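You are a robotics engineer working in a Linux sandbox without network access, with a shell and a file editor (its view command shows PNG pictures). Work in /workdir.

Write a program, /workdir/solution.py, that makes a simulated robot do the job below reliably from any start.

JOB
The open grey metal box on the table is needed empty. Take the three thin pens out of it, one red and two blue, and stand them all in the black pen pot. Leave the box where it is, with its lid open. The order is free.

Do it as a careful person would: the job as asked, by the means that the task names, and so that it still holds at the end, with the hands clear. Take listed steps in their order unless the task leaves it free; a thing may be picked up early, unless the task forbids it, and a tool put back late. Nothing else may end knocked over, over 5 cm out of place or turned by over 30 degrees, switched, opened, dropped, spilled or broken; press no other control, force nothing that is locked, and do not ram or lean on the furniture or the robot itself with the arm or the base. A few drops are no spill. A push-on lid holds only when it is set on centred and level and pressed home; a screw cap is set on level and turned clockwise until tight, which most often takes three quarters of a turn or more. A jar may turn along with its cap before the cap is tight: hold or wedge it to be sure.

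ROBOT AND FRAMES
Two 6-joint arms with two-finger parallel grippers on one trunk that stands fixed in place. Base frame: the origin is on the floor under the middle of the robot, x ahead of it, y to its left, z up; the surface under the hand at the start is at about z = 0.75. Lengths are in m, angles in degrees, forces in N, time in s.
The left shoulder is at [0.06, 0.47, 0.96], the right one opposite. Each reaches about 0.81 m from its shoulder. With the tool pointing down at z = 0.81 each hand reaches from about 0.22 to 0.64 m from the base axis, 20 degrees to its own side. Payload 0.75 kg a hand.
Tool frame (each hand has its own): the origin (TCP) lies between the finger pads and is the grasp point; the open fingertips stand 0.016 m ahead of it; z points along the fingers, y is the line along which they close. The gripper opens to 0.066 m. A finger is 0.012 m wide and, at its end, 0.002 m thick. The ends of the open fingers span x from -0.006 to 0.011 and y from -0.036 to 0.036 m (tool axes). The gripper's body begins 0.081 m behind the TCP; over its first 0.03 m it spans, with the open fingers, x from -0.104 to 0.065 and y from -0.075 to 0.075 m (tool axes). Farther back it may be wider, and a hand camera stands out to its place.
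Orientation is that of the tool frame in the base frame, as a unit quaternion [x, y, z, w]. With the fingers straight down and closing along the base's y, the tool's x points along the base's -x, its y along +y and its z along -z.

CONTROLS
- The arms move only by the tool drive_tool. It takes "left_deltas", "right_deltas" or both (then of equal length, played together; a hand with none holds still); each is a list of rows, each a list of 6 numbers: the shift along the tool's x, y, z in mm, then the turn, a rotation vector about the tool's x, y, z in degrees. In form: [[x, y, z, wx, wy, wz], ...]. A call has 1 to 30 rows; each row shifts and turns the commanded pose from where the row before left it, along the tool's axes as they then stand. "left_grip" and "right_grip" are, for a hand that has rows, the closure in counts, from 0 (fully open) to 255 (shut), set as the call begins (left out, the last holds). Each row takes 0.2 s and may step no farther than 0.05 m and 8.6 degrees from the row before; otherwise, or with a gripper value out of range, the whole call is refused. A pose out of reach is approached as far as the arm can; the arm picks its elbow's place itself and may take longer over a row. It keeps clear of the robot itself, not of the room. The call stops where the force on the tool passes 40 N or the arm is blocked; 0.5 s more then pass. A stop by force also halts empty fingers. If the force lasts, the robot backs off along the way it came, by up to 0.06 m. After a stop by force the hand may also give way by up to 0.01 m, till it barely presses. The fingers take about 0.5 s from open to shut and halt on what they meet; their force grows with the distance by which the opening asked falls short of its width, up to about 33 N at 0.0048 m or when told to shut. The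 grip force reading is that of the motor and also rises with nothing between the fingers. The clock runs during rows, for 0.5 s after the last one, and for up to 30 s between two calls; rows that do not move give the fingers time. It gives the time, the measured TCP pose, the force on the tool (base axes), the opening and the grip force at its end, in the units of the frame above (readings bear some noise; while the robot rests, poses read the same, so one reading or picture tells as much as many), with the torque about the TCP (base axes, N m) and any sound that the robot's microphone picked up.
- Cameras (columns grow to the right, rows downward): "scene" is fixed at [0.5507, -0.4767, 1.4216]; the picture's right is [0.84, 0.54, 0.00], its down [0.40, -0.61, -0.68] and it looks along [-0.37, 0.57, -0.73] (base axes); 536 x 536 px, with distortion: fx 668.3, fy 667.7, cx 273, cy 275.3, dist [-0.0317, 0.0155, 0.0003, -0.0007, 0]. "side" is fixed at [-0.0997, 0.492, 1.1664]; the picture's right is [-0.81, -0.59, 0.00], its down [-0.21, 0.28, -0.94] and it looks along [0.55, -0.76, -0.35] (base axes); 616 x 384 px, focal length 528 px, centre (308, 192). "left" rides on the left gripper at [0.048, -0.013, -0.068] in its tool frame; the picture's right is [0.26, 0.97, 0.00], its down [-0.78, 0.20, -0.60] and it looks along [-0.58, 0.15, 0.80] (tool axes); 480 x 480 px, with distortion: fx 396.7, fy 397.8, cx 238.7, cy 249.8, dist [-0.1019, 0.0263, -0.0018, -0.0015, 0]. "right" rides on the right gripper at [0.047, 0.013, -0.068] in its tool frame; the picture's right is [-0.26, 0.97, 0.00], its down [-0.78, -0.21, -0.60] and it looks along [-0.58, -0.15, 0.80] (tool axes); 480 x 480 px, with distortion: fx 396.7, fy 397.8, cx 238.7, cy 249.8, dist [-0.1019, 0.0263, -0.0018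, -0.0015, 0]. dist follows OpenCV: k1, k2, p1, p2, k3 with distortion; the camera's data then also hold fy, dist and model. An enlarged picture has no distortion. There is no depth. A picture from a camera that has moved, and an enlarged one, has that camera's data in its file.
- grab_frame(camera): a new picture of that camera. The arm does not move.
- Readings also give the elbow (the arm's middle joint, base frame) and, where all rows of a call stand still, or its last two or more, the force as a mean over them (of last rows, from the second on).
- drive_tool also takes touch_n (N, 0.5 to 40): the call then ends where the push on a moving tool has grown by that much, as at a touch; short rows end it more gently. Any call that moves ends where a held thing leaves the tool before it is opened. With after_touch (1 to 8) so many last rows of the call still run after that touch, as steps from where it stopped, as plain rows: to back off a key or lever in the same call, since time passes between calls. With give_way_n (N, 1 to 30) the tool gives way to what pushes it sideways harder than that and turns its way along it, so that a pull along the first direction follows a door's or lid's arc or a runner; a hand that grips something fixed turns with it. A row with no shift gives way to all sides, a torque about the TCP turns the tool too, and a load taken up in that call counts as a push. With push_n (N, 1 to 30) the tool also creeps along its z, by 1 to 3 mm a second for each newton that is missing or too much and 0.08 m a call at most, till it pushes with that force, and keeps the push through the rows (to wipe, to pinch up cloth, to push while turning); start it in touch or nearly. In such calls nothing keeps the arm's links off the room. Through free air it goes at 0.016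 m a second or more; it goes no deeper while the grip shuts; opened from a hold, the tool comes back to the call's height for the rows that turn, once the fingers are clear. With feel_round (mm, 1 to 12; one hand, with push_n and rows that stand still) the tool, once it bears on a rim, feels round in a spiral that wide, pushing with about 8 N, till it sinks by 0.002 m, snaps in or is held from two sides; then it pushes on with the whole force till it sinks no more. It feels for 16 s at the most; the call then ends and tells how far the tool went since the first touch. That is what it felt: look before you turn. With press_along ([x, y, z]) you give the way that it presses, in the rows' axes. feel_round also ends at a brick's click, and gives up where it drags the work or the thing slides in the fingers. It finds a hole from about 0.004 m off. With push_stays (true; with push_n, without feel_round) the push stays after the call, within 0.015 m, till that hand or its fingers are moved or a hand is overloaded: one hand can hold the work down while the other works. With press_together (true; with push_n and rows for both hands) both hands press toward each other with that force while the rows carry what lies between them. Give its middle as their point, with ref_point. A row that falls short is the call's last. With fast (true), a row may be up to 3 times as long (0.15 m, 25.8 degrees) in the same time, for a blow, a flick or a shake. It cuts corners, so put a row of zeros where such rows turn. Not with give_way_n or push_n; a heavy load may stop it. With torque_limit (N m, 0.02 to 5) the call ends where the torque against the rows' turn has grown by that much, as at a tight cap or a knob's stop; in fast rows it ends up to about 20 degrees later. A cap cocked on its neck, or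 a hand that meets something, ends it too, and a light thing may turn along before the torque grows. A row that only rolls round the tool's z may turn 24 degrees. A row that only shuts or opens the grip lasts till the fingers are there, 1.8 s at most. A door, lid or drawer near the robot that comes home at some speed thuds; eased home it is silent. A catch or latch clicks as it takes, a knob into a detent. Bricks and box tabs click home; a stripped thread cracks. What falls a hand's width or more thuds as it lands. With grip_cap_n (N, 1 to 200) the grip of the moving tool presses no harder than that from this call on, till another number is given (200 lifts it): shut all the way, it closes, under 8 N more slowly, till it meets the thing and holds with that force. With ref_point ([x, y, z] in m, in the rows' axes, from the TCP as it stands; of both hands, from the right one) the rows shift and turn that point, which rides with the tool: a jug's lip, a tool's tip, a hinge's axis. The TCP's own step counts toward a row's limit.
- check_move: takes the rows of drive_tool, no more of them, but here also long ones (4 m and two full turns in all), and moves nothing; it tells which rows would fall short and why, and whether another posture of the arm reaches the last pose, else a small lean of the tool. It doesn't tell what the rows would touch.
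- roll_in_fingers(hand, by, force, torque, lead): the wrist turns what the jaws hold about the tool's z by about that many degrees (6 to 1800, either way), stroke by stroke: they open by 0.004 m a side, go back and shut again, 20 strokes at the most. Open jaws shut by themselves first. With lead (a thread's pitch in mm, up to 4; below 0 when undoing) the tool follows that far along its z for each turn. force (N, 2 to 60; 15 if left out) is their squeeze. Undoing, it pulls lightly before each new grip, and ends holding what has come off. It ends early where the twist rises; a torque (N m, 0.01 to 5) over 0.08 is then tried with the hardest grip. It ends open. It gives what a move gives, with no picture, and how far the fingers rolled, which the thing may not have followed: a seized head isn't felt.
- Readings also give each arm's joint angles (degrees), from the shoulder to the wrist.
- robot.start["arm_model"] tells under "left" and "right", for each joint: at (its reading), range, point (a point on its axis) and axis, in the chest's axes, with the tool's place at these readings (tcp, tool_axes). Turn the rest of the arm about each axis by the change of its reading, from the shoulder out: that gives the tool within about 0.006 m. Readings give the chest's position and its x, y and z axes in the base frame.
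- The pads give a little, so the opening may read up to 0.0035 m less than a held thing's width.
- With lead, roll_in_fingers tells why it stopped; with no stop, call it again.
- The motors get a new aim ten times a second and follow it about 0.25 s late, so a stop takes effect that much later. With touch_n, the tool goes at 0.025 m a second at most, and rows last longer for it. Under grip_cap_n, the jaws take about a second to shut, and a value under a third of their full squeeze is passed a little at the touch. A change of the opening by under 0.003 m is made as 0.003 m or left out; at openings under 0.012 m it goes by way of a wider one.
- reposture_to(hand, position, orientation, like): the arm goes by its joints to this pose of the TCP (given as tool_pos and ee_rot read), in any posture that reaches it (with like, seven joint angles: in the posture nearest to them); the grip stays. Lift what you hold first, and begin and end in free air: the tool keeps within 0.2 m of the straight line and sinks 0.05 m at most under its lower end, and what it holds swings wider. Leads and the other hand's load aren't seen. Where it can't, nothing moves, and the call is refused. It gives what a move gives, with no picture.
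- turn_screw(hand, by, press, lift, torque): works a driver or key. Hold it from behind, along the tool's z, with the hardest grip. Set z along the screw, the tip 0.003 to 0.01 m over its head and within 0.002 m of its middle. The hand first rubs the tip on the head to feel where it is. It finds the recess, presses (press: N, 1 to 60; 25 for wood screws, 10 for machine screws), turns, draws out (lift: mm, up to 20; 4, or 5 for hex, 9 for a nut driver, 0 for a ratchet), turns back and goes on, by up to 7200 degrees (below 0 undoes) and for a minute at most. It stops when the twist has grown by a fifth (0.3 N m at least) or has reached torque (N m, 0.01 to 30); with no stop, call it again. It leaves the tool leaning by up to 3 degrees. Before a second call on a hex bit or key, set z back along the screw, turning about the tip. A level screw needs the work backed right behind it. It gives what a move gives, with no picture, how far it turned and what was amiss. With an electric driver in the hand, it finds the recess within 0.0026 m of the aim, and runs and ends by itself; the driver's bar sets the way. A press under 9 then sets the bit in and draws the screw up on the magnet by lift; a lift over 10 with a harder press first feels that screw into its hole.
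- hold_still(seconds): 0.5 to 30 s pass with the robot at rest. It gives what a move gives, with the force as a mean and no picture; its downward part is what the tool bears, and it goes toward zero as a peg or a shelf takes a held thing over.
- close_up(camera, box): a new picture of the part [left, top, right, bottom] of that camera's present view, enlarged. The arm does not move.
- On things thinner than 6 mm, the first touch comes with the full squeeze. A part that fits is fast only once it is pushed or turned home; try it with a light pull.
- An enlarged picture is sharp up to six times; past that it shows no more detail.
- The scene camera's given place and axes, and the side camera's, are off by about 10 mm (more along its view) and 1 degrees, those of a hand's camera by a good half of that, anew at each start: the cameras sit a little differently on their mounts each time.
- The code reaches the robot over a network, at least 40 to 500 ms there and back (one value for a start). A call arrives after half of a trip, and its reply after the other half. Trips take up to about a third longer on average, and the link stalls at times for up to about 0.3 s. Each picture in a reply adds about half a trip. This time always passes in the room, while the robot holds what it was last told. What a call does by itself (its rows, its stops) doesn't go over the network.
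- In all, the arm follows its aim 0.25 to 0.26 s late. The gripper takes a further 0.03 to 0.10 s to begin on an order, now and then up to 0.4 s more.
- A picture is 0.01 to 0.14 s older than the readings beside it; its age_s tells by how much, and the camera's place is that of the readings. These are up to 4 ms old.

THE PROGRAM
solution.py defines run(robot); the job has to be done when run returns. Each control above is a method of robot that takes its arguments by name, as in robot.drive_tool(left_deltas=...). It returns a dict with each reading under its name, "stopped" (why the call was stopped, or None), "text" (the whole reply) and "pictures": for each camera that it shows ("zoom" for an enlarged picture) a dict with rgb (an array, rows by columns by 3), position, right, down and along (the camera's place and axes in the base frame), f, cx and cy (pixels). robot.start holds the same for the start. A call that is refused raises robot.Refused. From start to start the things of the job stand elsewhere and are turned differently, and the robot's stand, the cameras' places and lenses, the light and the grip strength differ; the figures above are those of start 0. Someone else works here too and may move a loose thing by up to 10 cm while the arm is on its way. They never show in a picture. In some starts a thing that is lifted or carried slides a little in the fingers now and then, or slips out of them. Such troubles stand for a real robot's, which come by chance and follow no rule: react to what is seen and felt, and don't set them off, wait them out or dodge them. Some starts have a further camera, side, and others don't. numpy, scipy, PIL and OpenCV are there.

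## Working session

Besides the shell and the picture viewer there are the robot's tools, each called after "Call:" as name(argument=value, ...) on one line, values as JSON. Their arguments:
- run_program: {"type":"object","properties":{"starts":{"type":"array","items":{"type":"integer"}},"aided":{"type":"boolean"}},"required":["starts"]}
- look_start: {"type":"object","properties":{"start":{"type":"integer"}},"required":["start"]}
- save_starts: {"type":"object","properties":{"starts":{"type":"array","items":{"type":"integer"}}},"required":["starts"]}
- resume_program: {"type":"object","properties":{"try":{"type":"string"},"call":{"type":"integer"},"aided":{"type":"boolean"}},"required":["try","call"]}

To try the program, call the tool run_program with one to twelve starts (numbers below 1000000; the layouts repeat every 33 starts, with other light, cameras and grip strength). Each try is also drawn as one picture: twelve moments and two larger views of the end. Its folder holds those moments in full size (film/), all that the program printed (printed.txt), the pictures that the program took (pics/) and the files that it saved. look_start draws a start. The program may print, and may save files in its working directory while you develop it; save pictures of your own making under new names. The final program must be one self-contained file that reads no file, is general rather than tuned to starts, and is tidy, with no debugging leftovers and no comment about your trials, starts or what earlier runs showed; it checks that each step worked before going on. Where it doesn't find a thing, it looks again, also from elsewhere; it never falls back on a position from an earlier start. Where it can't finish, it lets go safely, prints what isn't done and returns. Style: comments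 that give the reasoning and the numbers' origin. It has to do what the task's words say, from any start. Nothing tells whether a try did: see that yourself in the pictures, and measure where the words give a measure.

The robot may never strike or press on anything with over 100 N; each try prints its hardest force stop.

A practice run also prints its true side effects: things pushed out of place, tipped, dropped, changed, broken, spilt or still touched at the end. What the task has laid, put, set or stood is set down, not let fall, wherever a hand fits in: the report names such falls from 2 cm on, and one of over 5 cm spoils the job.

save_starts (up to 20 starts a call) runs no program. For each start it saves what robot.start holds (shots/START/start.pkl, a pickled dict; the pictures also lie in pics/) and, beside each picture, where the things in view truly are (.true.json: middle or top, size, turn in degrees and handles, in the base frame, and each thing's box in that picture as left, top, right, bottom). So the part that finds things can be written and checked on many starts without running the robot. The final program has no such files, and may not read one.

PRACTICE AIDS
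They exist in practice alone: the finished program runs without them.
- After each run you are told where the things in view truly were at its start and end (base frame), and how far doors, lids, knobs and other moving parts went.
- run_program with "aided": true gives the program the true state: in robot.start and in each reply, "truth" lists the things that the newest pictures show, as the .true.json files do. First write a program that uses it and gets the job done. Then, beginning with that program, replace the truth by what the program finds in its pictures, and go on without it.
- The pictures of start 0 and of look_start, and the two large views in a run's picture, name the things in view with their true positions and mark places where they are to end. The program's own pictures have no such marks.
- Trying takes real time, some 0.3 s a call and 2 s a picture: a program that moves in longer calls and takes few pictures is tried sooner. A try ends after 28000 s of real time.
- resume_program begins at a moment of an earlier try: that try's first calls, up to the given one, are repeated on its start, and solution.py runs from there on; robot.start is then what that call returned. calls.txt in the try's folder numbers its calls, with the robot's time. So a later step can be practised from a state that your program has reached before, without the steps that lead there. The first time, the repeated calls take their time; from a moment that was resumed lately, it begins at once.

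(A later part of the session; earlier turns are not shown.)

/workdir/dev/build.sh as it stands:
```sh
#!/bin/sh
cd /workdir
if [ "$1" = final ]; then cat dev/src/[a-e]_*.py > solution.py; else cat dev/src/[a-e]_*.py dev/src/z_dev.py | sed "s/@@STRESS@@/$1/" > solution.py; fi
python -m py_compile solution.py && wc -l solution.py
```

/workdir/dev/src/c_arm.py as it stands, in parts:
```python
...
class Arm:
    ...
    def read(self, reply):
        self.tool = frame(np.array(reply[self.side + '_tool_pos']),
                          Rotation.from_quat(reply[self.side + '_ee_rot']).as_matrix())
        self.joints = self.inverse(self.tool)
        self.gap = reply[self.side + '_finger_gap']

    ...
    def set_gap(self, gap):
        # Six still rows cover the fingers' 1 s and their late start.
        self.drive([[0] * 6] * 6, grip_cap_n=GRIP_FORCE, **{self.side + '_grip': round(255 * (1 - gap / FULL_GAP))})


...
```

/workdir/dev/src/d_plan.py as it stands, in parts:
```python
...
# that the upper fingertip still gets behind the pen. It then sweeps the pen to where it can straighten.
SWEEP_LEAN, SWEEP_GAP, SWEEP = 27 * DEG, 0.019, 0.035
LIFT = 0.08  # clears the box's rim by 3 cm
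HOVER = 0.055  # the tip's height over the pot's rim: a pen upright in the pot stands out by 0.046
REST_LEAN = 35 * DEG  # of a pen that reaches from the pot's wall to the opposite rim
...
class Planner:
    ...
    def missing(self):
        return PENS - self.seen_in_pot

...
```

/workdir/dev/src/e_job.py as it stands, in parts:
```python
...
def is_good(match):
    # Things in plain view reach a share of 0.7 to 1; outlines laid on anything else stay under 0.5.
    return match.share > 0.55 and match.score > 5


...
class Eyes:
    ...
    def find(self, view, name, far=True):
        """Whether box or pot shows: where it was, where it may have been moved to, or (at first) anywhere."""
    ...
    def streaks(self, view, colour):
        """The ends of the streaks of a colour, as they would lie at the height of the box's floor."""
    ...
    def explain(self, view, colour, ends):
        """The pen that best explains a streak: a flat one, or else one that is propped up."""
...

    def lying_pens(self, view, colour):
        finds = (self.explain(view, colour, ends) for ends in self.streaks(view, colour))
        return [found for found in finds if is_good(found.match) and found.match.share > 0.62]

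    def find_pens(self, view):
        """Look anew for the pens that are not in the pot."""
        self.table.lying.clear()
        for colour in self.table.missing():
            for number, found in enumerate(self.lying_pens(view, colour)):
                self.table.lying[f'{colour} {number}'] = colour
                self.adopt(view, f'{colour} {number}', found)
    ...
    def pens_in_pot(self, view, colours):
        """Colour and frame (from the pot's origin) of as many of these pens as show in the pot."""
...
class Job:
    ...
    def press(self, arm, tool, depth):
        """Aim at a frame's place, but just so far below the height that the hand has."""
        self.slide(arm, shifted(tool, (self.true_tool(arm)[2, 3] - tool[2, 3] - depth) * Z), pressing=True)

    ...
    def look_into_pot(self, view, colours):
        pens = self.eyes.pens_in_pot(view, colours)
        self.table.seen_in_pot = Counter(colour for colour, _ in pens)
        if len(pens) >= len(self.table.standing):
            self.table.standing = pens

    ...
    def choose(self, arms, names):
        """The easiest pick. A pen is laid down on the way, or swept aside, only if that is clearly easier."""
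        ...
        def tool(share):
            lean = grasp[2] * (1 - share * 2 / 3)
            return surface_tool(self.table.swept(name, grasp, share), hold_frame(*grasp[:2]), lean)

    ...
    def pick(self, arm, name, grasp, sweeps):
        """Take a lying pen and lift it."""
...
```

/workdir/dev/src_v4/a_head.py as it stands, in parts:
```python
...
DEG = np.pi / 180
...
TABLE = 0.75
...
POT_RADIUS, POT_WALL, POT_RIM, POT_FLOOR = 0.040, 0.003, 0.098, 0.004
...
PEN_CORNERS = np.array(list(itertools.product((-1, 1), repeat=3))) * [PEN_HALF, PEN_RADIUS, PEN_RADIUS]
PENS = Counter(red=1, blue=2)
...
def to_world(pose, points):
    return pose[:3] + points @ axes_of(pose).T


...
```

```bash
cd /workdir; sed -n 341,650p dev/src/e_job.py; cat dev/src/z_dev.py
```

```text
        for tool in tools:
            moved = follows(tool)
            if height() > tool[2, 3] + 0.008 and not (moved and follows(shifted(tool, -0.005 * Z))):
                self.press(arm, tool, 0.002)  # takes the push off
                break
        return height() - tools[-1][2, 3]

    def park(self, arm):
        """Take an empty hand out of the way, to watch the pot from there."""
        target = self.belief['pot'][:3] + POT_RIM * Z if 'pot' in self.belief else np.array([0.43, 0, TABLE + 0.05])
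        if arm not in self.parked or np.linalg.norm(self.parked[arm] - target) > 0.12:
            self.travel(arm, self.table.plan_park(arm, target, np.array(self.robot.start['pictures']['scene']['position'])))
            arm.set_gap(FULL_GAP)
            self.parked[arm] = target

    # ---- looking round

    def close_views(self):
        """Views of the hands' cameras from place after place over the table."""
        targets = [self.belief[name][:3] for name in ('box', 'pot') if name in self.belief]
        targets += [np.array([x, y, TABLE]) for y in (0.0, 0.2, -0.2, 0.4, -0.4) for x in (0.35, 0.55)]
        for target in targets:
            tool, cost, arm = min(((*self.table.plan_view(arm, target), arm) for arm in self.arms), key=lambda plan: plan[1])
            if cost < IMPOSSIBLE:
                self.park(self.other(arm))
                self.travel(arm, tool)
                yield self.eyes.hand_view(arm)

    def look_into_pot(self, view, colours):
        pens = self.eyes.pens_in_pot(view, colours)
        self.table.seen_in_pot = Counter(colour for colour, _ in pens)
        if len(pens) >= len(self.table.standing):
            self.table.standing = pens

    def survey(self):
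        """Look from more and more places till a pen shows lying about, or all show in the pot."""
        table, unseen = self.table, ['box', 'pot']
        for arm in self.arms:
            self.park(arm)
        for view in itertools.chain(self.eyes.still_views(self.arms), self.close_views()):
            shown = [name for name in ('box', 'pot') if self.eyes.find(view, name)]
            unseen = [name for name in unseen if name not in shown]
            if unseen:
                continue
            self.eyes.find_pens(view)
            for name in list(table.lying):
                if all(self.misses(arm, name) >= PATIENCE for arm in self.arms):
                    del table.lying[name]
            if table.lying:
                return
            # A pen that slipped may have fallen into the pot, and one may have hidden another.
            if 'pot' in shown and np.linalg.norm(view.eye - self.belief['pot'][:3]) < 0.4:
                before = table.seen_in_pot
                self.look_into_pot(view, PENS.elements())
                table.seen_in_pot |= before
                if not self.table.missing():
                    return

    # ---- handling pens

    def check_held(self, arm):
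        # A pen is 0.010 m thick, 0.012 with its clip, and the pads give by up to 0.0035.
        if not 0.005 < arm.gap < 0.016:
            raise Trouble(f'there is no pen in the {arm.side} hand')

    def misses(self, arm, name):
        """How often this arm has failed to take a pen from where this one lies."""
        return sum(np.linalg.norm(place - self.belief[name][:3]) < 0.03 for each, place in self.failures if each is arm)

    def choose(self, arms, names):
        """The easiest pick. A pen is laid down on the way, or swept aside, only if that is clearly easier."""
        table, plans = self.table, []
        for way, extra in (('direct', 0), ('relay', 2), ('sweep', 1)):
            takers = table.takers(self.arms) if way == 'relay' else None
            for arm, name in itertools.product(arms, names):
                grasp, cost = table.plan_sweep(arm, name) if way == 'sweep' else table.plan_pick(arm, name, takers)
                if cost < IMPOSSIBLE and self.misses(arm, name) < PATIENCE:
                    plans.append((cost + extra + self.misses(arm, name), arm, name, grasp, way == 'sweep'))
            plans.sort(key=lambda plan: plan[0])
            if plans and plans[0][0] < 3:
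                break
        if not plans:
            self.failures += [(arm, self.belief[name][:3]) for arm in arms for name in names] * PATIENCE
            raise Trouble('no hand can take a pen')
        return plans[0][1:]

    def look_at_pen(self, arm, name, close=False):
        view = self.eyes.hand_view(arm)
        self.belief.loosen('box', NUDGED / 2)
        # From close by, too little of the box shows to be sure of it.
        if not self.eyes.find(view, 'box', far=not close) and not close and self.table.over_box(self.belief[name][:3]):
            raise Trouble('the box is not where it was')
        if not self.eyes.track_pen(view, name):
            raise Trouble('the pen is not where it was')

    def sweep(self, arm, name, grasp):
        """Hook the fingers over a pen and draw it aside. Returns the tool's frame at the end."""
        def tool(share):
            lean = grasp[2] * (1 - share * 2 / 3)
            return surface_tool(self.table.swept(name, grasp, share), hold_frame(*grasp[:2]), lean)

        arm.set_gap(SWEEP_GAP)
        # A wall that is in the way guides the finger down; the soft arm gives.
        for distance in (0.025, 0.012, 0.0):
            self.slide(arm, backed_off(tool(0), distance), pressing=True)
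        for share in (0, 0.3, 0.6, 1):
            self.press(arm, tool(share), 0.004)
        return tool(1)

    def pick(self, arm, name, grasp, sweeps):
        """Take a lying pen and lift it."""
        def aim():
            return surface_tool(frame_of(self.belief[name]), hold_frame(*grasp[:2]), grasp[2])

        self.failures.append((arm, self.belief[name][:3]))  # taken back once the pen is held
        self.park(self.other(arm))
        arm.set_gap(PICK_GAP)
        self.travel(arm, backed_off(aim(), PICK_LOOKS[0]))
        for _ in range(3):
            self.look_at_pen(arm, name)
            if sweeps or self.table.grasp_cost(arm, name, grasp) > 3:
                grasp, sweeps = self.choose([arm], [name])[2:]
            if are_near(backed_off(aim(), PICK_LOOKS[0]), self.true_tool(arm), 0.035, 20 * DEG):
                break
            self.approach(arm, backed_off(aim(), PICK_LOOKS[0]))
        self.slide(arm, backed_off(aim(), PICK_LOOKS[1]))
        before = aim()
        self.look_at_pen(arm, name, close=True)
        tool = aim()
        if not are_near(before, tool, 0.025, 15 * DEG):
            raise Trouble('the pen is not where it was')
        if sweeps:
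            tool = self.sweep(arm, name, grasp)
        else:
            self.slide(arm, backed_off(tool, 0.018))
            self.slide(arm, tool, pressing=True)
        # The fingertips must get past the pen's middle, so they are sent a little into what it lies on.
        # A leaning hand rests on one finger, and can go deeper once that has come nearer to the pen.
        for gap in (0.018, 0):
            self.press(arm, tool, 0.004)
            arm.set_gap(gap)
        self.check_held(arm)
        self.failures.pop()
        self.held = Held(arm, self.table.lying.pop(name), hold_frame(*grasp[:2]), 0)
        self.slide(arm, shifted(tool, LIFT * Z))

    def look_at_hand(self):
        """Check the held pen. Returns the view past it."""
        self.check_held(self.held.arm)
        view = self.eyes.hand_view(self.held.arm)
        hold = self.eyes.measure_hold(view, self.held)
        if hold is not None:
            self.held = self.held._replace(hold=hold)
        return view

    def watch(self):
        """Measure pot and held pen together, so that the errors of hand and cameras drop out."""
        own, pot_seen, pen_seen = self.look_at_hand(), 0, 0
        self.belief.loosen('pot', NUDGED)
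        for view in self.eyes.still_views([self.other(self.held.arm)]):
            pot_seen += self.eyes.find(view, 'pot')
            pen_seen += self.eyes.track_held(view, self.held)
            if min(pot_seen, pen_seen) >= 2:
                break
        if not pot_seen:
            raise Trouble('the pot is not in sight')
        if not pen_seen and not self.eyes.find(own, 'pot', far=False):
            raise Trouble('the pen does not show together with the pot')

    def stand(self, stand):
        """Stand the held pen in the pot."""
        table, arm, colour = self.table, self.held.arm, self.held.colour
        self.travel(arm, table.stand_tools(self.held.hold, stand)[0])
        for _ in range(4):
            self.watch()
            stand, cost = table.plan_stand(arm, self.held.hold, near=stand)
            if cost >= IMPOSSIBLE:
                raise Trouble('the pot is out of reach from this side')
            hover, tool = table.stand_tools(self.held.hold, stand)
            if self.approach(arm, hover):
                break
        else:
            raise Trouble('the pen does not come to rest over the pot')
        depths = np.array([0.01, 0.028, 0.046, 0.062, 0.078, POT_RIM - POT_FLOOR])
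        short = self.lower(arm, [shifted(hover, (tool - hover)[:3, 3] * share) for share in (depths + HOVER) / (depths[-1] + HOVER)])
        self.check_held(arm)
        # The last try may leave the pen to slide the rest of the way, down along one that is under it.
        if short > (0.015 if self.held.tries < PATIENCE else 0.04):
            table.blocked.append(stand[0])
            raise Trouble('something is in the way in the pot')
        pot = self.belief['pot'][:3]
        for view in self.eyes.still_views([self.other(arm)]):
            if self.eyes.find(view, 'pot'):
                break
        if np.linalg.norm(self.belief['pot'][:3] - pot) > 0.02:
            raise Trouble('the pot is not where it was')
        arm.set_gap(RELEASE_GAP)
        self.held = None
        if sum(each == colour for each, _ in table.standing) == PENS[colour]:  # this one had come out again
            table.standing = [pen for pen in table.standing if pen[0] != colour]
        table.standing.append((colour, shifted(table.stand_pen(stand), -pot)))
        for tool in way_out(self.true_tool(arm)):
            self.slide(arm, tool)
        arm.set_gap(FULL_GAP)
        view = self.eyes.hand_view(arm)
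        self.belief.loosen('pot', NUDGED)
        self.look_into_pot(view, [colour for colour, _ in table.standing] if self.eyes.find(view, 'pot') else [])

    def lay_down(self):
        """Lay the held pen down, if possible where it can be taken with a hold that suits the pot."""
        table, arm, hold = self.table, self.held.arm, self.held.hold
        for takers in (table.takers(self.arms), []):
            lay, cost = optimise(lambda each: table.lay_cost(arm, hold, each, takers, table.lying_frames()), LAY_RANGE)
            if cost < IMPOSSIBLE:
                break
        else:
            raise Trouble('there is no place to lay the pen down')
        tool = surface_tool(table.laid_pen(lay), hold, lay[3])
        self.travel(arm, shifted(tool, LIFT * Z))
        self.slide(arm, shifted(tool, 0.02 * Z))
        self.lower(arm, [shifted(tool, height * Z) for height in np.arange(0.004, -0.03, -0.005)])
        arm.set_gap(PICK_GAP)
        self.held = None
        table.lying.clear()
        self.slide(arm, backed_off(tool, PICK_LOOKS[0]))

    def put_away(self):
        self.look_at_hand()
        stand, cost = self.table.plan_stand(self.held.arm, self.held.hold)
        self.held = self.held._replace(tries=self.held.tries + 1)
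        if cost < IMPOSSIBLE and self.held.tries <= PATIENCE:
            self.stand(stand)
        else:
            self.lay_down()

    # ---- the whole

    def recover(self):
        """Get the hands clear after a trouble, keeping a pen that is still held."""
        self.table.lying.clear()
        if self.held and self.held.arm.gap < 0.005:
            self.held = None
        for arm in self.arms:
            if arm not in self.parked:
                if not self.held and arm.gap < PICK_GAP - 0.005:
                    arm.set_gap(RELEASE_GAP)
                # Straight up, as far as that goes: 0.15 m takes a pen out of the pot.
                rise = np.clip(TABLE + 0.27 - arm.tool[2, 3], 0, 0.15)
                for share in (1, 0.7, 0.4, 0.2):
                    path = self.straight_path(arm, shifted(self.true_tool(arm), share * rise * Z))
                    if path is not None and joint_margin(path[-1]) > min(joint_margin(arm.joints) - DEG, 0):
                        self.move(arm, path)
                        break

    def next_pen(self):
        """Deal with one pen. Returns whether there may be more to do."""
        if not self.held:
            if not self.table.lying:
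                self.survey()
            if not self.table.lying:
                return False
            self.pick(*self.choose(self.arms, self.table.lying))
        self.put_away()
        return bool(self.table.missing())

    def stand_clear(self):
        if self.held:
            self.lay_down()
        for arm in self.arms:
            self.park(arm)

    def repeat(self, step, attempts):
        """Do a step till it has no more to do, getting clear after each trouble. Returns the last trouble."""
        trouble = None
        for _ in range(attempts):
            try:
                if trouble:
                    self.recover()
                trouble = None
                if not step():
                    break
            except (Trouble, self.robot.Refused) as caught:
                trouble = caught
        return trouble

    def do(self):
        for arm in self.arms:
            self.eyes.calibrate(arm)
        trouble = self.repeat(self.next_pen, ATTEMPTS)
        if trouble:
            self.repeat(self.recover, 1)
        trouble = self.repeat(self.stand_clear, 3) or trouble
        left_out = PENS - Counter(colour for colour, _ in self.table.standing)
        for colour in left_out.elements():
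            print(f'Not done: a {colour} pen is not in the pot.')
        for colour in (self.table.missing() - left_out).elements():
            print(f'A {colour} pen was stood in the pot and lies nowhere else, but it does not show among the others.')
        if trouble:
            print('Last trouble:', trouble)


def run(robot):
    Job(robot).do()


# ======== development only
import pickle, time, traceback, os
_out = open('say.txt', 'w', buffering=1)
def say(*a): print(*a, file=_out)
np.set_printoptions(precision=1, suppress=True, linewidth=220)
_U = np.r_[[1e3] * 3, [57.3] * 3]
_log, _views, _ctx = [], [], dict(truth=None, t0=time.time(), clock=0)
class _Spy:
    def __init__(s, robot):
        s._r = robot; s.start = robot.start; s.Refused = robot.Refused; _log.append(('start', {}, robot.start))
    def __getattr__(s, name):
        def call(**kw):
            r = getattr(s._r, name)(**kw); _log.append((name, kw, r)); _ctx['clock'] = r.get('clock', _ctx['clock'])
            if r.get('truth'): _ctx['truth'] = r['truth']
            if r.get('stopped'): say('   STOPPED', r['stopped'])
            for l in r.get('text', '').split('\n'):
                if 'leant' in l or 'touch' in l: say('   NOTE', l); _ctx.setdefault('troubles', []).append(f'{len(_log) - 1}:{l[:60]}')
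            if r.get('sound') or 'sound' in r.get('text', '') : say('   SOUND', [l for l in r['text'].split('\n') if 'sound' in l])
            return r
        return call
def _wrap(cls, name, after):
    f = getattr(cls, name)
    def g(s, *a, **k):
        r = f(s, *a, **k); after(s, r, *a, **k); return r
    setattr(cls, name, g)
def _enter(cls, name, text):
    f = getattr(cls, name)
    def g(s, *a, **k):
        say(f'[{len(_log) - 1} t={_ctx["clock"]:.0f}] {name}', text(s, *a, **k)); return f(s, *a, **k)
    setattr(cls, name, g)
def _canvas(v):
    if not _views or _views[-1][0] is not v:
        _flush()
        im = np.clip(v.rgb[..., ::-1] * 1.4, 0, 255).astype(np.uint8).copy(); im[v.open == 0] = im[v.open == 0] * 0.7
        _views.append((v, im, len(_log) - 1))
    return _views[-1][1]
def _flush():
    while _views:
        v, im, n = _views.pop(); cv2.putText(im, f'{n} {v.camera}', (4, 16), 0, 0.55, (0, 255, 255), 2); cv2.imwrite(f'v{n:03d}.jpg', im)
def _matched(s, m, samples):
    im = _canvas(s.view); d = np.linalg.solve(s.root, m.mean - s.mean); s.trace(d)
    if m.score > 3:
        for u in s.pixels(d):
            if np.abs(u).max() < 2000: cv2.circle(im, tuple(int(x) for x in np.round(u * 8)), 6, (0, 255, 0) if is_good(m) else (255, 0, 255), -1, cv2.LINE_AA, 3)
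        say(f'   fit@{len(_log) - 1} {s.view.camera} {sorted(set(s.outline.kinds))[-1] if len(s.outline.kinds) else ""} sc {m.score:.1f} sh {m.share:.2f} chi {np.linalg.norm(d):.1f} cam', m.mean[:6] * _U, 'obj', m.mean[6:] * _U)
    else: say(f'   fit@{len(_log) - 1} none {m.score:.1f} {m.share:.2f}')
_wrap(Matcher, 'best', _matched)
def _followed(s, r, path, **k):
    want = s.forward(path[-1])[0]
    say(f'   go@{len(_log) - 1} {s.side} n{len(path)} p', s.tool[:3, 3] * 1e3, 'err', (s.tool[:3, 3] - want[:3, 3]) * 1e3, 'dq', (s.joints - path[-1]) / DEG, 'q', np.round(s.joints / DEG).astype(int), 'lead', s.lead / DEG, 'F', _log[-1][2][s.side + '_force'], 'gap', s.gap)
_wrap(Arm, 'follow', _followed)
_wrap(Arm, 'set_gap', lambda s, r, g: say(f'   gap@{len(_log) - 1}', s.side, g, '->', s.gap))
_wrap(Planner, 'plan_stand', lambda s, r, *a, **k: say('   plan_stand', r[0] * [57.3, 57.3, 57.3, 1e3, 1e3], 'cost %.2f' % r[1]))
_wrap(Planner, 'plan_pick', lambda s, r, arm, name, taker=None: r[1] < 100 and say('   plan_pick', arm.side, name, bool(taker), r[0] * [57.3, 1e3, 57.3], 'cost %.2f' % r[1]))
def _truth(s, r, *a, **k):
    if _ctx['truth']: say('   truth', [(t['name'][-3:], t['centre'], t['yaw'], t['tilt']) for t in _ctx['truth'] if t['name'] in ('pen', 'pen pot', 'cash box') and 'centre' in t]); _ctx['truth'] = None
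_wrap(Eyes, 'grab', _truth)
_wrap(Job, 'choose', lambda s, r, *a: say('   CHOSE', r[0].side, r[1], s.table.lying[r[1]], s.belief[r[1]] * _U, r[2] * [57.3, 1e3, 57.3], 'SWEEP' * r[3]))
_wrap(Planner, 'plan_sweep', lambda s, r, arm, name: r[1] < 100 and say('   plan_sweep', arm.side, name, r[0] * [57.3, 1e3, 57.3], 'cost %.2f' % r[1]))
_wrap(Job, 'lower', lambda s, r, *a: say('   LOWERED short %.1f' % (r * 1e3)))
_wrap(Job, 'watch', lambda s, r: say('   WATCHED pen', (s.true_tool(s.held.arm) @ s.held.hold)[:3, 3] * 1e3, 'pot', s.belief['pot'][:2] * 1e3))
_wrap(Eyes, 'pens_in_pot', lambda s, r, v, c: say('   INPOT', len(r), 'of', len(s.table.standing), [(c, (f[:3, 3] + s.belief['pot'][:3]) * 1e3, round(np.arccos(-f[2, 0]) / DEG), round(np.arctan2(f[1, 0], f[0, 0]) / DEG)) for c, f in r]))
_wrap(Eyes, 'find_pens', lambda s, r, v: say('   PENS', [(n, s.table.lying[n], s.belief[n] * _U) for n in s.table.lying]))
for _n in ('sweep', 'pick', 'stand', 'lay_down', 'survey', 'recover', 'put_away'):
    if hasattr(Job, _n): _enter(Job, _n, lambda s, *a, **k: '')
def _grip(s, r):
    t = [t for t in _log[-1][2].get('truth') or [] if t['name'] == 'pen']
    if not _ctx.get('looked') is s.held.arm or _ctx.get('picked'): _ctx.setdefault('grips', []).append(f"{s.held.arm.side[0]}{_ctx['lean']:.0f}/{s.held.arm.gap * 1e3:.1f}/{(np.linalg.inv(_ctx['hold']) @ s.held.hold)[2, 3] * 1e3:.1f}")
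    _ctx['looked'] = s.held.arm; _ctx['picked'] = False
def _picked(s, r, arm, name, grasp, sweeps): _ctx.update(picked=True, hold=s.held.hold, lean=grasp[2] / DEG)
_wrap(Job, 'pick', _picked); _wrap(Job, 'look_at_hand', _grip)
_wrap(Job, 'lower', lambda s, r, a, t: t[0][2, 3] > 0.85 and _ctx.setdefault('shorts', []).append(round(r * 1e3)))
_init = Trouble.__init__
def _trouble(s, *a): say(f'[{len(_log) - 1}] TROUBLE', *a); _ctx.setdefault('troubles', []).append(f'{len(_log) - 1}:{"LOST" if "left the tool" in a[0] else a[0][:50]}'); _init(s, *a)
Trouble.__init__ = _trouble
STRESS = os.environ.get('NOPE', '@@STRESS@@')
_rng = np.random.default_rng(0)
def _drop(s, what):
    arm = s.held.arm; arm.set_gap(0.018); s.held = None; _ctx['drops'] = _ctx.get('drops', 0) + 1
    raise Trouble('T-' + what)
if STRESS == 'wall':
    ATTEMPTS = 24
    _put = Job.put_away
    def _put_away(s):
        if _ctx.get('drops', 0) < 2 and not _ctx.get('skip'):
            s.look_at_hand(); arm = s.held.arm; box = s.belief['box']; pen = s.true_tool(arm) @ s.held.hold
            if s.table.over_box(pen[:3, 3]) and abs(pen[0, 0]) > 0.95:
                side = np.sign(arm.shoulder[1]) * (1 if _rng.random() < 0.7 else -1)
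                goal = frame(to_world(box, np.array([0, side * (0.122 - _rng.uniform(0.007, 0.016)), 0.052])), axes_of(box)) @ np.linalg.inv(s.held.hold)
                if joint_margin(arm.inverse(goal)) > 4 * DEG:
                    s.approach(arm, shifted(goal, 0.03 * Z)); s.slide(arm, shifted(goal, 0.012 * Z)); s.slide(arm, goal)
                    _drop(s, 'wall')
        _put(s)
    Job.put_away = _put_away
if STRESS == 'travel':
    ATTEMPTS = 26
    _move = Job.move
    def _moved(s, arm, path, **k):
        if s.held and s.held.arm is arm and k.get('step') and len(path) > 10 and _ctx.get('drops', 0) < 3:
            _move(s, arm, path[:int(len(path) * _rng.uniform(0.15, 0.9))], **k); _drop(s, 'travel')
        _move(s, arm, path, **k)
    Job.move = _moved
if STRESS == 'moved':
    _choose = Job.choose
    def _chosen(s, arms, names):
        if len(arms) == 2 and _ctx.get('drops', 0) < 3:
            kind = ['pot', 'box', 'pen'][(_ctx.get('drops', 0) + _ctx.setdefault('k0', _rng.integers(3))) % 3]; _ctx['drops'] = _ctx.get('drops', 0) + 1
            a = _rng.uniform(0, 6.28); d = _rng.uniform(0.05, 0.1) * np.array([np.cos(a), np.sin(a)])
            if kind == 'box': d[0] = -abs(d[0])
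            if kind == 'pen': d[0] *= 0.1; d[1] *= 0.4
            for n in {'pot': ['pot'], 'box': ['box', *s.table.lying], 'pen': list(s.table.lying)}[kind]: s.belief.mean[s.belief.slots[n][:2]] += d
            say('   FALSIFIED', kind, d * 1e3); _ctx.setdefault('troubles', []).append(f'{len(_log) - 1}:T-{kind}{np.round(d * 1e3)}')
        return _choose(s, arms, names)
    Job.choose = _chosen
_run = run
def run(robot):
    global _rng
    _rng = np.random.default_rng(int(abs(robot.start['left_tool_pos'][0] * 1e4 + robot.start['right_tool_pos'][2] * 1e8)))
    try: _run(_Spy(robot))
    except Exception:
        say(traceback.format_exc()); print(traceback.format_exc()[-300:])
    finally:
        _flush(); pickle.dump(_log, open('log.pkl', 'wb'))
        print(f'calls {len(_log) - 1} clock {_ctx["clock"]:.0f} real {time.time() - _ctx["t0"]:.0f}', *_ctx.get('grips', ''), _ctx.get('shorts', ''), _ctx.get('troubles', [])[:14] or '')
```

```bash
cd /workdir; cat dev/say.sh; ls runs/020* | head -30; ls runs | tail -5
```

```text
#!/bin/sh
# condensed log: dev/say.sh RUN [from-line pattern]
grep -v -e '^   truth' -e 'fit@[0-9]* none' -e ' mount ' -e '^  File' -e '^    [~^ ]*$' /workdir/runs/$1/say.txt | cut -c1-${2:-200}
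runs/020_start0:
calls.txt
film
film.png
log.pkl
pics
printed.txt
say.txt
solution.py
v002.jpg
v004.jpg
v006.jpg
v008.jpg
v015.jpg
v021.jpg
v023.jpg
v036.jpg
v040.jpg
v042.jpg
v050.jpg
v060.jpg
v064.jpg
v066.jpg
v074.jpg
v075.jpg
v078.jpg
v079.jpg
v080.jpg
v081.jpg
v089.jpg
020_start10
020_start16
020_start31
020_start7
020_start9
```

```bash
cd /workdir; dev/say.sh 020_start0 190 | grep -v "fit@" | sed -n 1,150p | cut -c1-175 | grep -n -A22 -e "sweep $" | head -90
```

```text
(no output)
```

```bash
cd /workdir; dev/say.sh 020_start0 230 | grep -v "fit@" | grep -n -B4 -A14 -e "\] sweep" | cut -c1-200 | head -70
```

```text
147-   go@135 left n36 p [365.8  -4.2 887.4] err [-0.5 -0.6  2. ] dq [-0.1  0.1 -0.8  0.3  1.3 -0.6] q [-54  30  84 -13  40 -48] lead [-0.5  0.1  0.8  0.7 -1.4 -0.5] F [-8.5, 12.9, 2.2] gap 0.033
148-   plan_sweep left blue 0 [  8.5 -15.5 -27. ] cost 2.05
149-   CHOSE left blue 0 blue [399.1 -64.3 759.1   0.    0.2  -0.1] [  8.5 -15.5 -27. ] SWEEP
150-   go@137 left n5 p [381.4 -30.8 826. ] err [ 1.8 -5.5  5.9] dq [-0.1 -0.1 -0.6 -0.5 -0.5  0.2] q [-54  41  77 -16  36 -43] lead [-0.4  0.2  0.6  0.5 -0.9 -0.2] F [-5.8, 9.1, 3.9] gap 0.033
151:[138 t=327] sweep 
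152-   gap@139 left 0.019 -> 0.018
153-   go@140 left n3 p [384.9 -43.6 791.5] err [ 1.  -3.2  2.3] dq [-0.1  0.2 -0.7 -0.2  0.1  0.1] q [-55  47  73 -17  35 -42] lead [-0.5  0.2 -0.  -0.  -0.9  0. ] F [-9.3, 14.0, 5.0] gap 0.018
154-   go@141 left n1 p [388.  -49.5 781. ] err [ 2.3 -3.2  3.2] dq [ 0.1  0.2 -1.  -0.1  0.4  0.1] q [-55  50  70 -17  36 -42] lead [-0.5  0.2 -0.   0.7 -0.9 -0.5] F [-12.3, 19.4, 4.9] gap 0.0176
155-   go@142 left n1 p [391.1 -53.5 771.6] err [ 3.7 -1.8  4.4] dq [ 0.2  0.  -0.9  0.2  0.5 -0.2] q [-55  52  68 -16  36 -43] lead [-0.5  0.2 -0.   0.7 -0.9 -0.5] F [-9.4, 15.6, 7.1] gap 0.0178
156-   go@143 left n1 p [390.6 -54.3 769.8] err [ 3.2 -2.6  2.2] dq [ 0.2  0.2 -0.7 -0.4 -0.1  0.3] q [-55  52  68 -17  35 -42] lead [-0.5  0.2  0.5 -0.  -0.9  0. ] F [-10.2, 14.8, 5.8] gap 0.0178
157-   go@144 left n3 p [389.1 -48.1 770.9] err [ 1.7 -5.7  5.1] dq [-0.2  0.2 -1.2  0.   0.2 -0.6] q [-56  52  65  -9  41 -49] lead [-0.5  0.2 -0.   0.7  0.  -0.5] F [-6.0, 10.1, 4.7] gap 0.0186
158-   go@145 left n3 p [389.3 -36.1 772.1] err [ 1.9 -3.   5.2] dq [ 0.  -0.1 -0.9 -0.1  0.5 -0.1] q [-56  53  63  -4  47 -52] lead [-0.5  0.2 -0.   0.7  0.  -0.5] F [-10.2, 18.4, 5.4] gap 0.018
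159-   go@146 left n3 p [388.7 -23.2 769.9] err [ 1.3 -2.4  1.8] dq [-0.   0.3 -0.9 -0.   0.4  0.2] q [-57  54  59   2  55 -55] lead [-0.5  0.2 -0.   0.7  0.  -0.5] F [-10.7, 17.5, 3.6] gap 0.018
160-   go@147 left n1 p [388.9 -23.4 769.4] err [ 1.5 -2.5  3.5] dq [ 0.   0.2 -1.1 -0.2  0.7  0.3] q [-57  55  59   2  55 -55] lead [-0.5  0.2  0.5  0.7 -0.9 -0.5] F [-11.3, 17.9, 8.4] gap 0.0184
161-   gap@148 left 0.018 -> 0.0184
162-   go@149 left n1 p [389.  -23.6 769.4] err [ 1.6 -2.7  4. ] dq [ 0.   0.2 -1.2 -0.2  0.8  0.4] q [-57  55  59   2  56 -55] lead [-0.5  0.2  0.5  0.7 -0.9 -0.5] F [-11.5, 18.3, 8.8] gap 0.0184
163-   gap@150 left 0 -> 0.0
164-[150] TROUBLE there is no pen in the left hand
165-[150 t=346] recover 
--
177-   go@160 left n37 p [368.9  -1.3 887.1] err [ 1.2 -4.1  1.7] dq [-0.2  0.4 -0.9  0.3  0.1 -0.4] q [-54  30  86 -14  38 -47] lead [-0.3 -0.2  0.9  0.4 -1.  -0.1] F [-8.4, 13.5, 2.7] gap 0.0332
178-   plan_sweep left blue 0 [  8.2 -16.3 -27. ] cost 2.00
179-   CHOSE left blue 0 blue [400.6 -57.9 759.   -0.    0.2   0.3] [  8.2 -16.3 -27. ] SWEEP
180-   go@162 left n5 p [384.5 -24.2 823.2] err [ 4.3 -4.5  4. ] dq [ 0.2  0.4 -1.4 -0.5  0.3  0.2] q [-53  41  78 -17  36 -42] lead [-0.2 -0.4  1.4  0.5 -1.3 -0.2] F [-10.1, 12.8, 4.0] gap 0.0332
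181:[163 t=389] sweep 
182-   gap@164 left 0.019 -> 0.0184
183-   go@165 left n3 p [389.5 -40.2 792.7] err [ 4.7 -4.   4. ] dq [ 0.1  0.2 -0.9 -0.1 -0.4 -0.1] q [-54  47  73 -17  35 -42] lead [-0.3  0.  -0.   0.4 -1.3 -0.2] F [-9.8, 14.2, 4.1] gap 0.0184
184-   go@166 left n2 p [389.5 -44.4 781.1] err [ 2.9 -2.3  3.8] dq [ 0.2  0.3 -1.4  0.1  1.2 -0.1] q [-54  49  71 -16  36 -42] lead [-0.3  0.  -0.   0.4  0.  -0.1] F [-11.4, 16.0, 4.3] gap 0.0184
185-   go@167 left n1 p [394.2 -52.3 772.5] err [ 5.9 -4.8  5.8] dq [ 0.2  0.2 -1.4  0.1  0.   0.2] q [-54  52  68 -16  35 -42] lead [-0.3  0.  -0.   0.4 -1.3 -0.1] F [-5.2, 7.1, 5.5] gap 0.0184
186-   go@168 left n1 p [393.8 -52.6 772.4] err [ 5.5 -5.1  3.9] dq [ 0.2  0.5 -1.6 -0.2  0.1  0.4] q [-54  52  68 -17  35 -42] lead [-0.3 -1.6  0.3  0.4 -1.3 -0.1] F [11.8, -15.1, -5.5] gap 0.0184
187-   go@169 left n3 p [390.8 -38.5 771. ] err [ 2.6 -0.4  2.6] dq [ 0.3  0.2 -1.  -0.3  1.1  0.2] q [-55  52  67 -10  42 -48] lead [-0.3 -1.6 -0.   0.4  0.  -0.1] F [-3.7, 6.5, -4.5] gap 0.0184
188-   go@170 left n2 p [389.6 -31.3 770.1] err [ 1.5 -2.4  3.1] dq [ 0.1  0.1 -0.8 -0.5  0.4  0.5] q [-56  52  64  -4  47 -52] lead [-0.3  0.  -0.   0.4  0.  -0.1] F [-12.0, 17.8, 3.8] gap 0.0184
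189-   go@171 left n3 p [390.8 -18.9 769.6] err [ 2.8 -2.4  3.5] dq [ 0.2  0.1 -0.9 -0.5  0.3  0.3] q [-56  54  60   2  55 -55] lead [-0.3  0.  -0.   0.4  0.  -0.1] F [-11.2, 19.9, 3.4] gap 0.0184
190-   go@172 left n1 p [391.8 -20.5 769.7] err [ 3.8 -3.9  4.1] dq [ 0.1  0.3 -1.4 -0.   0.4  0.4] q [-56  54  60   2  55 -55] lead [-0.3  0.   0.3  0.4 -1.3 -0.1] F [-12.8, 17.4, 5.5] gap 0.0184
191-   gap@173 left 0.018 -> 0.0184
192-   go@174 left n1 p [392.6 -22.1 769.7] err [ 4.7 -5.5  4. ] dq [ 0.1  0.3 -1.2 -0.2 -0.4  0.5] q [-56  54  60   2  54 -55] lead [-0.3 -1.6  0.3  0.4 -1.3 -0.1] F [8.1, -11.6, -2.6] gap 0.0184
193-   gap@175 left 0 -> 0.0
194-[175] TROUBLE there is no pen in the left hand
195-[175 t=408] recover 
```

```bash
cd /workdir; dev/say.sh 020_start10 170 | grep -e "PENS" -e TROUBLE -e CHOSE -e "^\[" | head -60; ls runs/020_start10/*.jpg | xargs -n1 basename | tr '\n' ' '; tail -5 runs/020_start10/printed.txt
```

```text
[8 t=13] survey 
   PENS [('red 0', 'red', array([464.3, 175.1, 759. ,  -0. ,   0.1,   0.8])), ('blue 0', 'blue', array([464.9, 125.1, 759. ,  -0. ,   0.1,   1.1])), ('blue 1', 'blue', ar
   CHOSE left blue 1 blue [464.  225.1 759.   -0.    0.1   1. ] [  9.  -47.9   1.5] 
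[15 t=34] pick 
   CHOSE left blue 1 blue [456.6 219.  759.2  -0.   -0.   -1.5] [  2.9 -46.2  -1.7] 
[33] TROUBLE T-wall
[33 t=81] recover 
[35 t=86] survey 
   PENS [('red 0', 'red', array([465.2, 165.3, 759. ,   0. ,   0.2,   0.4])), ('blue 0', 'blue', array([464.6, 115.4, 759. ,   0. ,   0.2,  -0. ]))]
   CHOSE left blue 0 blue [464.6 115.4 759.    0.    0.2  -0. ] [  5.4 -50.   -0.6] 
[39 t=96] pick 
   CHOSE left blue 0 blue [452.2 118.8 768.    0.   -1.8   0.2] [  2.6 -45.8   0.8] 
[57] TROUBLE T-wall
[57 t=139] recover 
[59 t=144] survey 
   PENS [('red 0', 'red', array([466.9, 165.7, 759. ,   0. ,   0.2,   0.6]))]
   CHOSE left red 0 red [466.9 165.7 759.    0.    0.2   0.6] [  6.3 -50.   -0. ] 
[63 t=154] pick 
[76 t=186] put_away 
[77 t=186] stand 
[97 t=214] survey 
   PENS []
   PENS []
   PENS []
   PENS []
   PENS []
   PENS []
   PENS []
   PENS []
   PENS []
   PENS []
   PENS []
   PENS []
   PENS [('blue 0', 'blue', array([421.9, 275.9, 776.6,  -0. , -10.3, 181. ]))]
   CHOSE left blue 0 blue [421.9 275.9 776.6  -0.  -10.3 181. ] [-11.9   0.  -27. ] SWEEP
[126 t=314] pick 
[129] TROUBLE the pen is not where it was
[129 t=331] recover 
[130 t=334] survey 
   PENS []
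   PENS []
   PENS []
   PENS []
   PENS []
   PENS []
   PENS []
   PENS []
   PENS []
   PENS []
   PENS []
   PENS []
   PENS [('blue 0', 'blue', array([410.8, 281.9, 789.5,  -0. , -37.2, 163.3]))]
   CHOSE left blue 0 blue [410.8 281.9 789.5  -0.  -37.2 163.3] [-35.   43.5 -27. ] SWEEP
[158 t=427] pick 
[161] TROUBLE the pen is not where it was
[161 t=444] recover 
[162 t=447] survey 
   PENS []
   PENS []
   PENS []
v002.jpg v004.jpg v006.jpg v008.jpg v015.jpg v019.jpg v021.jpg v029.jpg v039.jpg v043.jpg v045.jpg v053.jpg v063.jpg v067.jpg v069.jpg v077.jpg v080.jpg v081.jpg v082.jpg v083.jpg v091.jpg v092.jpg v097.jpg v101.jpg v102.jpg v103.jpg v104.jpg v106.jpg v108.jpg v110.jpg v112.jpg v114.jpg v116.jpg v120.jpg v122.jpg v126.jpg v129.jpg v133.jpg v134.jpg v135.jpg v136.jpg v138.jpg v140.jpg v142.jpg v144.jpg v146.jpg v148.jpg v152.jpg v154.jpg v158.jpg v161.jpg v165.jpg v166.jpg v167.jpg v168.jpg v170.jpg v172.jpg v174.jpg v176.jpg v178.jpg v180.jpg v184.jpg v186.jpg v190.jpg v193.jpg v197.jpg v198.jpg v199.jpg v200.jpg v202.jpg v204.jpg v206.jpg v208.jpg v210.jpg v212.jpg v216.jpg v218.jpg v222.jpg v226.jpg v227.jpg v228.jpg v229.jpg v231.jpg v233.jpg v235.jpg v237.jpg v239.jpg v241.jpg v245.jpg v247.jpg v251.jpg v253.jpg v257.jpg v259.jpg Not done: a blue pen is not in the pot.
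Not done: a blue pen is not in the pot.
calls 261 clock 787 real 983 l2/9.9/-0.1 l-1/11.6/-0.7 l-0/11.6/0.0 [1] ['33:T-wall', '57:T-wall', '129:the pen is not where it was', '161:the pen is not where it was', '193:the pen is not where it was', '222:no hand can take a pen']
```

```bash
cd /workdir; cat dev/mont.py; python dev/mont.py /tmp/m10.png 3 480 runs/020_start10/v104.jpg runs/020_start10/v106.jpg runs/020_start10/v108.jpg runs/020_start10/v122.jpg runs/020_start10/v129.jpg runs/020_start10/v101.jpg; ls -la /tmp/m10.png
```

```text
import sys,cv2,numpy as np
def mont(files,out,cols,size=None,labels=None):
    ims=[]
    for i,f in enumerate(files):
        im=cv2.imread(f) if isinstance(f,str) else f.copy()
        if size: 
            s=min(size[0]/im.shape[1],size[1]/im.shape[0]); im=cv2.resize(im,None,fx=s,fy=s,interpolation=cv2.INTER_AREA)
            c=np.zeros((size[1],size[0],3),np.uint8); c[:im.shape[0],:im.shape[1]]=im; im=c
        if labels: cv2.putText(im,str(labels[i]),(4,16),0,0.55,(0,255,255),2)
        ims.append(im)
    while len(ims)%cols: ims.append(np.zeros_like(ims[0]))
    cv2.imwrite(out,np.vstack([np.hstack(ims[i:i+cols]) for i in range(0,len(ims),cols)]))
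if __name__=='__main__':
    out=sys.argv[1]; cols=int(sys.argv[2]); sz=int(sys.argv[3]); fs=sys.argv[4:]
    mont(fs,out,cols,(sz,sz),[f.split('/')[-1][:-4] if 'shots' not in f else f.split('/')[1] for f in fs])
-rw-r--r-- 1 agent agent 1843542 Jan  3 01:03 /tmp/m10.png
```

View /tmp/m10.png

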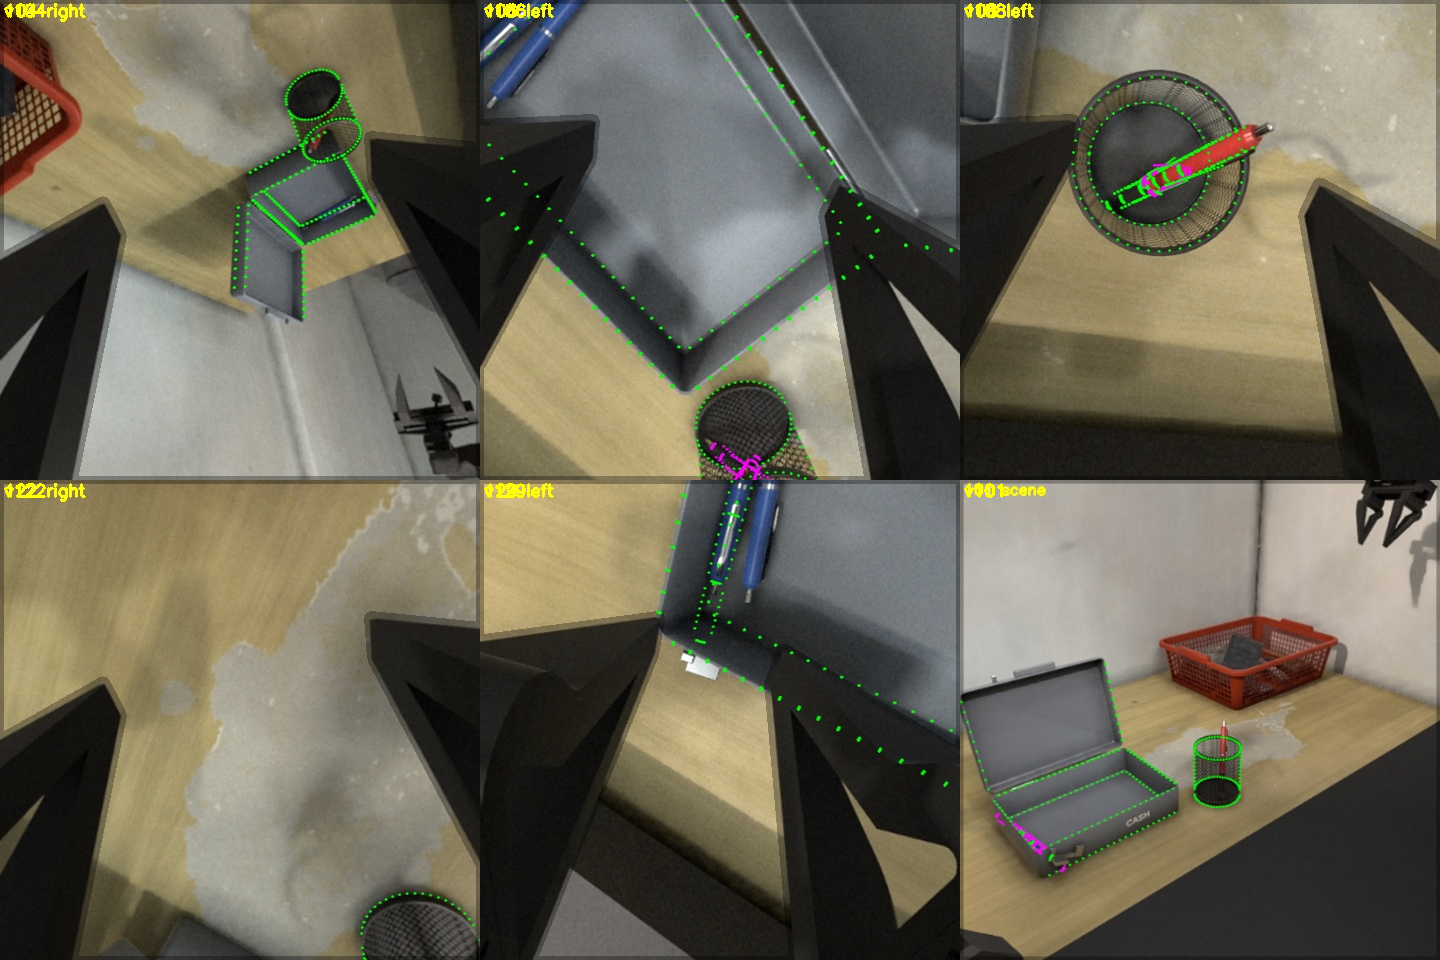

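```bash
cd /workdir; cp -r dev/src dev/src_v5; python - <<'E'
import re
p='dev/src/e_job.py'; s=open(p).read()
def rep(a,b,n=1):
    global s
    assert s.count(a)==n,(a,s.count(a)); s=s.replace(a,b)

# impossible lying pens
rep('''    def lying_pens(self, view, colour):
        finds = (self.explain(view, colour, ends) for ends in self.streaks(view, colour))
        return [found for found in finds if is_good(found.match) and found.match.share > 0.62]
''','''    def lying_pens(self, view, colour):
        def can_lie(pose):
            # A pen in the pot also fits poses farther along the line of sight, down into the table.
            return (np.linalg.norm(pose[:2] - self.belief['pot'][:2]) > POT_RADIUS
                    and to_world(pose, PEN_CORNERS)[:, 2].min() > TABLE - 0.02)

        finds = (self.explain(view, colour, ends) for ends in self.streaks(view, colour))
        return [found for found in finds
                if is_good(found.match) and found.match.share > 0.62 and can_lie(found.match.mean[6:])]
''')

# views of both ends of the box
rep('''        targets = [self.belief[name][:3] for name in ('box', 'pot') if name in self.belief]
''','''        # The fingers cover so much of a picture that it shows only half of the box.
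        targets = [to_world(self.belief[name], offset * Y) for name, offset in
                   (('box', 0.06), ('box', -0.06), ('pot', 0)) if name in self.belief]
''')

# only pens that were stood in the pot are counted there
rep('''    def look_into_pot(self, view, colours):
        pens = self.eyes.pens_in_pot(view, colours)
        self.table.seen_in_pot = Counter(colour for colour, _ in pens)
        if len(pens) >= len(self.table.standing):
            self.table.standing = pens
''','''    def look_into_pot(self, view):
        """The colours that show of the pens stood in the pot. If all do, their places are noted."""
        pens = self.eyes.pens_in_pot(view, [colour for colour, _ in self.table.standing])
        if len(pens) == len(self.table.standing):
            self.table.standing = pens
        return Counter(colour for colour, _ in pens)
''')
rep('''            # A pen that slipped may have fallen into the pot, and one may have hidden another.
            if 'pot' in shown and np.linalg.norm(view.eye - self.belief['pot'][:3]) < 0.4:
                before = table.seen_in_pot
                self.look_into_pot(view, PENS.elements())
                table.seen_in_pot |= before
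                if not self.table.missing():
                    return
''','''            # One pen in the pot may have hidden another. From afar they can't be told apart.
            if 'pot' in shown and np.linalg.norm(view.eye - self.belief['pot'][:3]) < 0.4:
                table.seen_in_pot |= self.look_into_pot(view)
                if not table.missing():
                    return
''')
rep('''        self.look_into_pot(view, [colour for colour, _ in table.standing] if self.eyes.find(view, 'pot') else [])
''','''        table.seen_in_pot = self.look_into_pot(view) if self.eyes.find(view, 'pot') else Counter()
''')

# failed picks are noted once they have failed
rep('''        self.failures.append((arm, self.belief[name][:3]))  # taken back once the pen is held
''','')
rep('''        self.failures.pop()
''','')
rep('''            self.pick(*self.choose(self.arms, self.table.lying))
''','''            arm, name, grasp, sweeps = self.choose(self.arms, self.table.lying)
            place = self.belief[name][:3]
            try:
                self.pick(arm, name, grasp, sweeps)
            finally:
                if not self.held:
                    self.failures.append((arm, place))
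''')

# the sweep
rep('''        for share in (0, 0.3, 0.6, 1):
            self.press(arm, tool(share), 0.004)
        return tool(1)
''','''        self.press(arm, tool(0), 0.004)
        arm.set_gap(HOOK_GAP)
        for share in (0, 0.3, 0.6, 1):
            self.press(arm, tool(share), 0.004)
        return tool(1)
''')
open(p,'w').write(s)
p='dev/src/d_plan.py'; s=open(p).read()
rep('''SWEEP_LEAN, SWEEP_GAP, SWEEP = 27 * DEG, 0.019, 0.035
''','''SWEEP_LEAN, SWEEP_GAP, SWEEP = 27 * DEG, 0.019, 0.035
HOOK_GAP = 0.013  # at this lean it lets the upper fingertip sink to 6 mm, too low to roll over the pen
''')
open(p,'w').write(s)
E
dev/build.sh wall
```

```text
1678 solution.py
```

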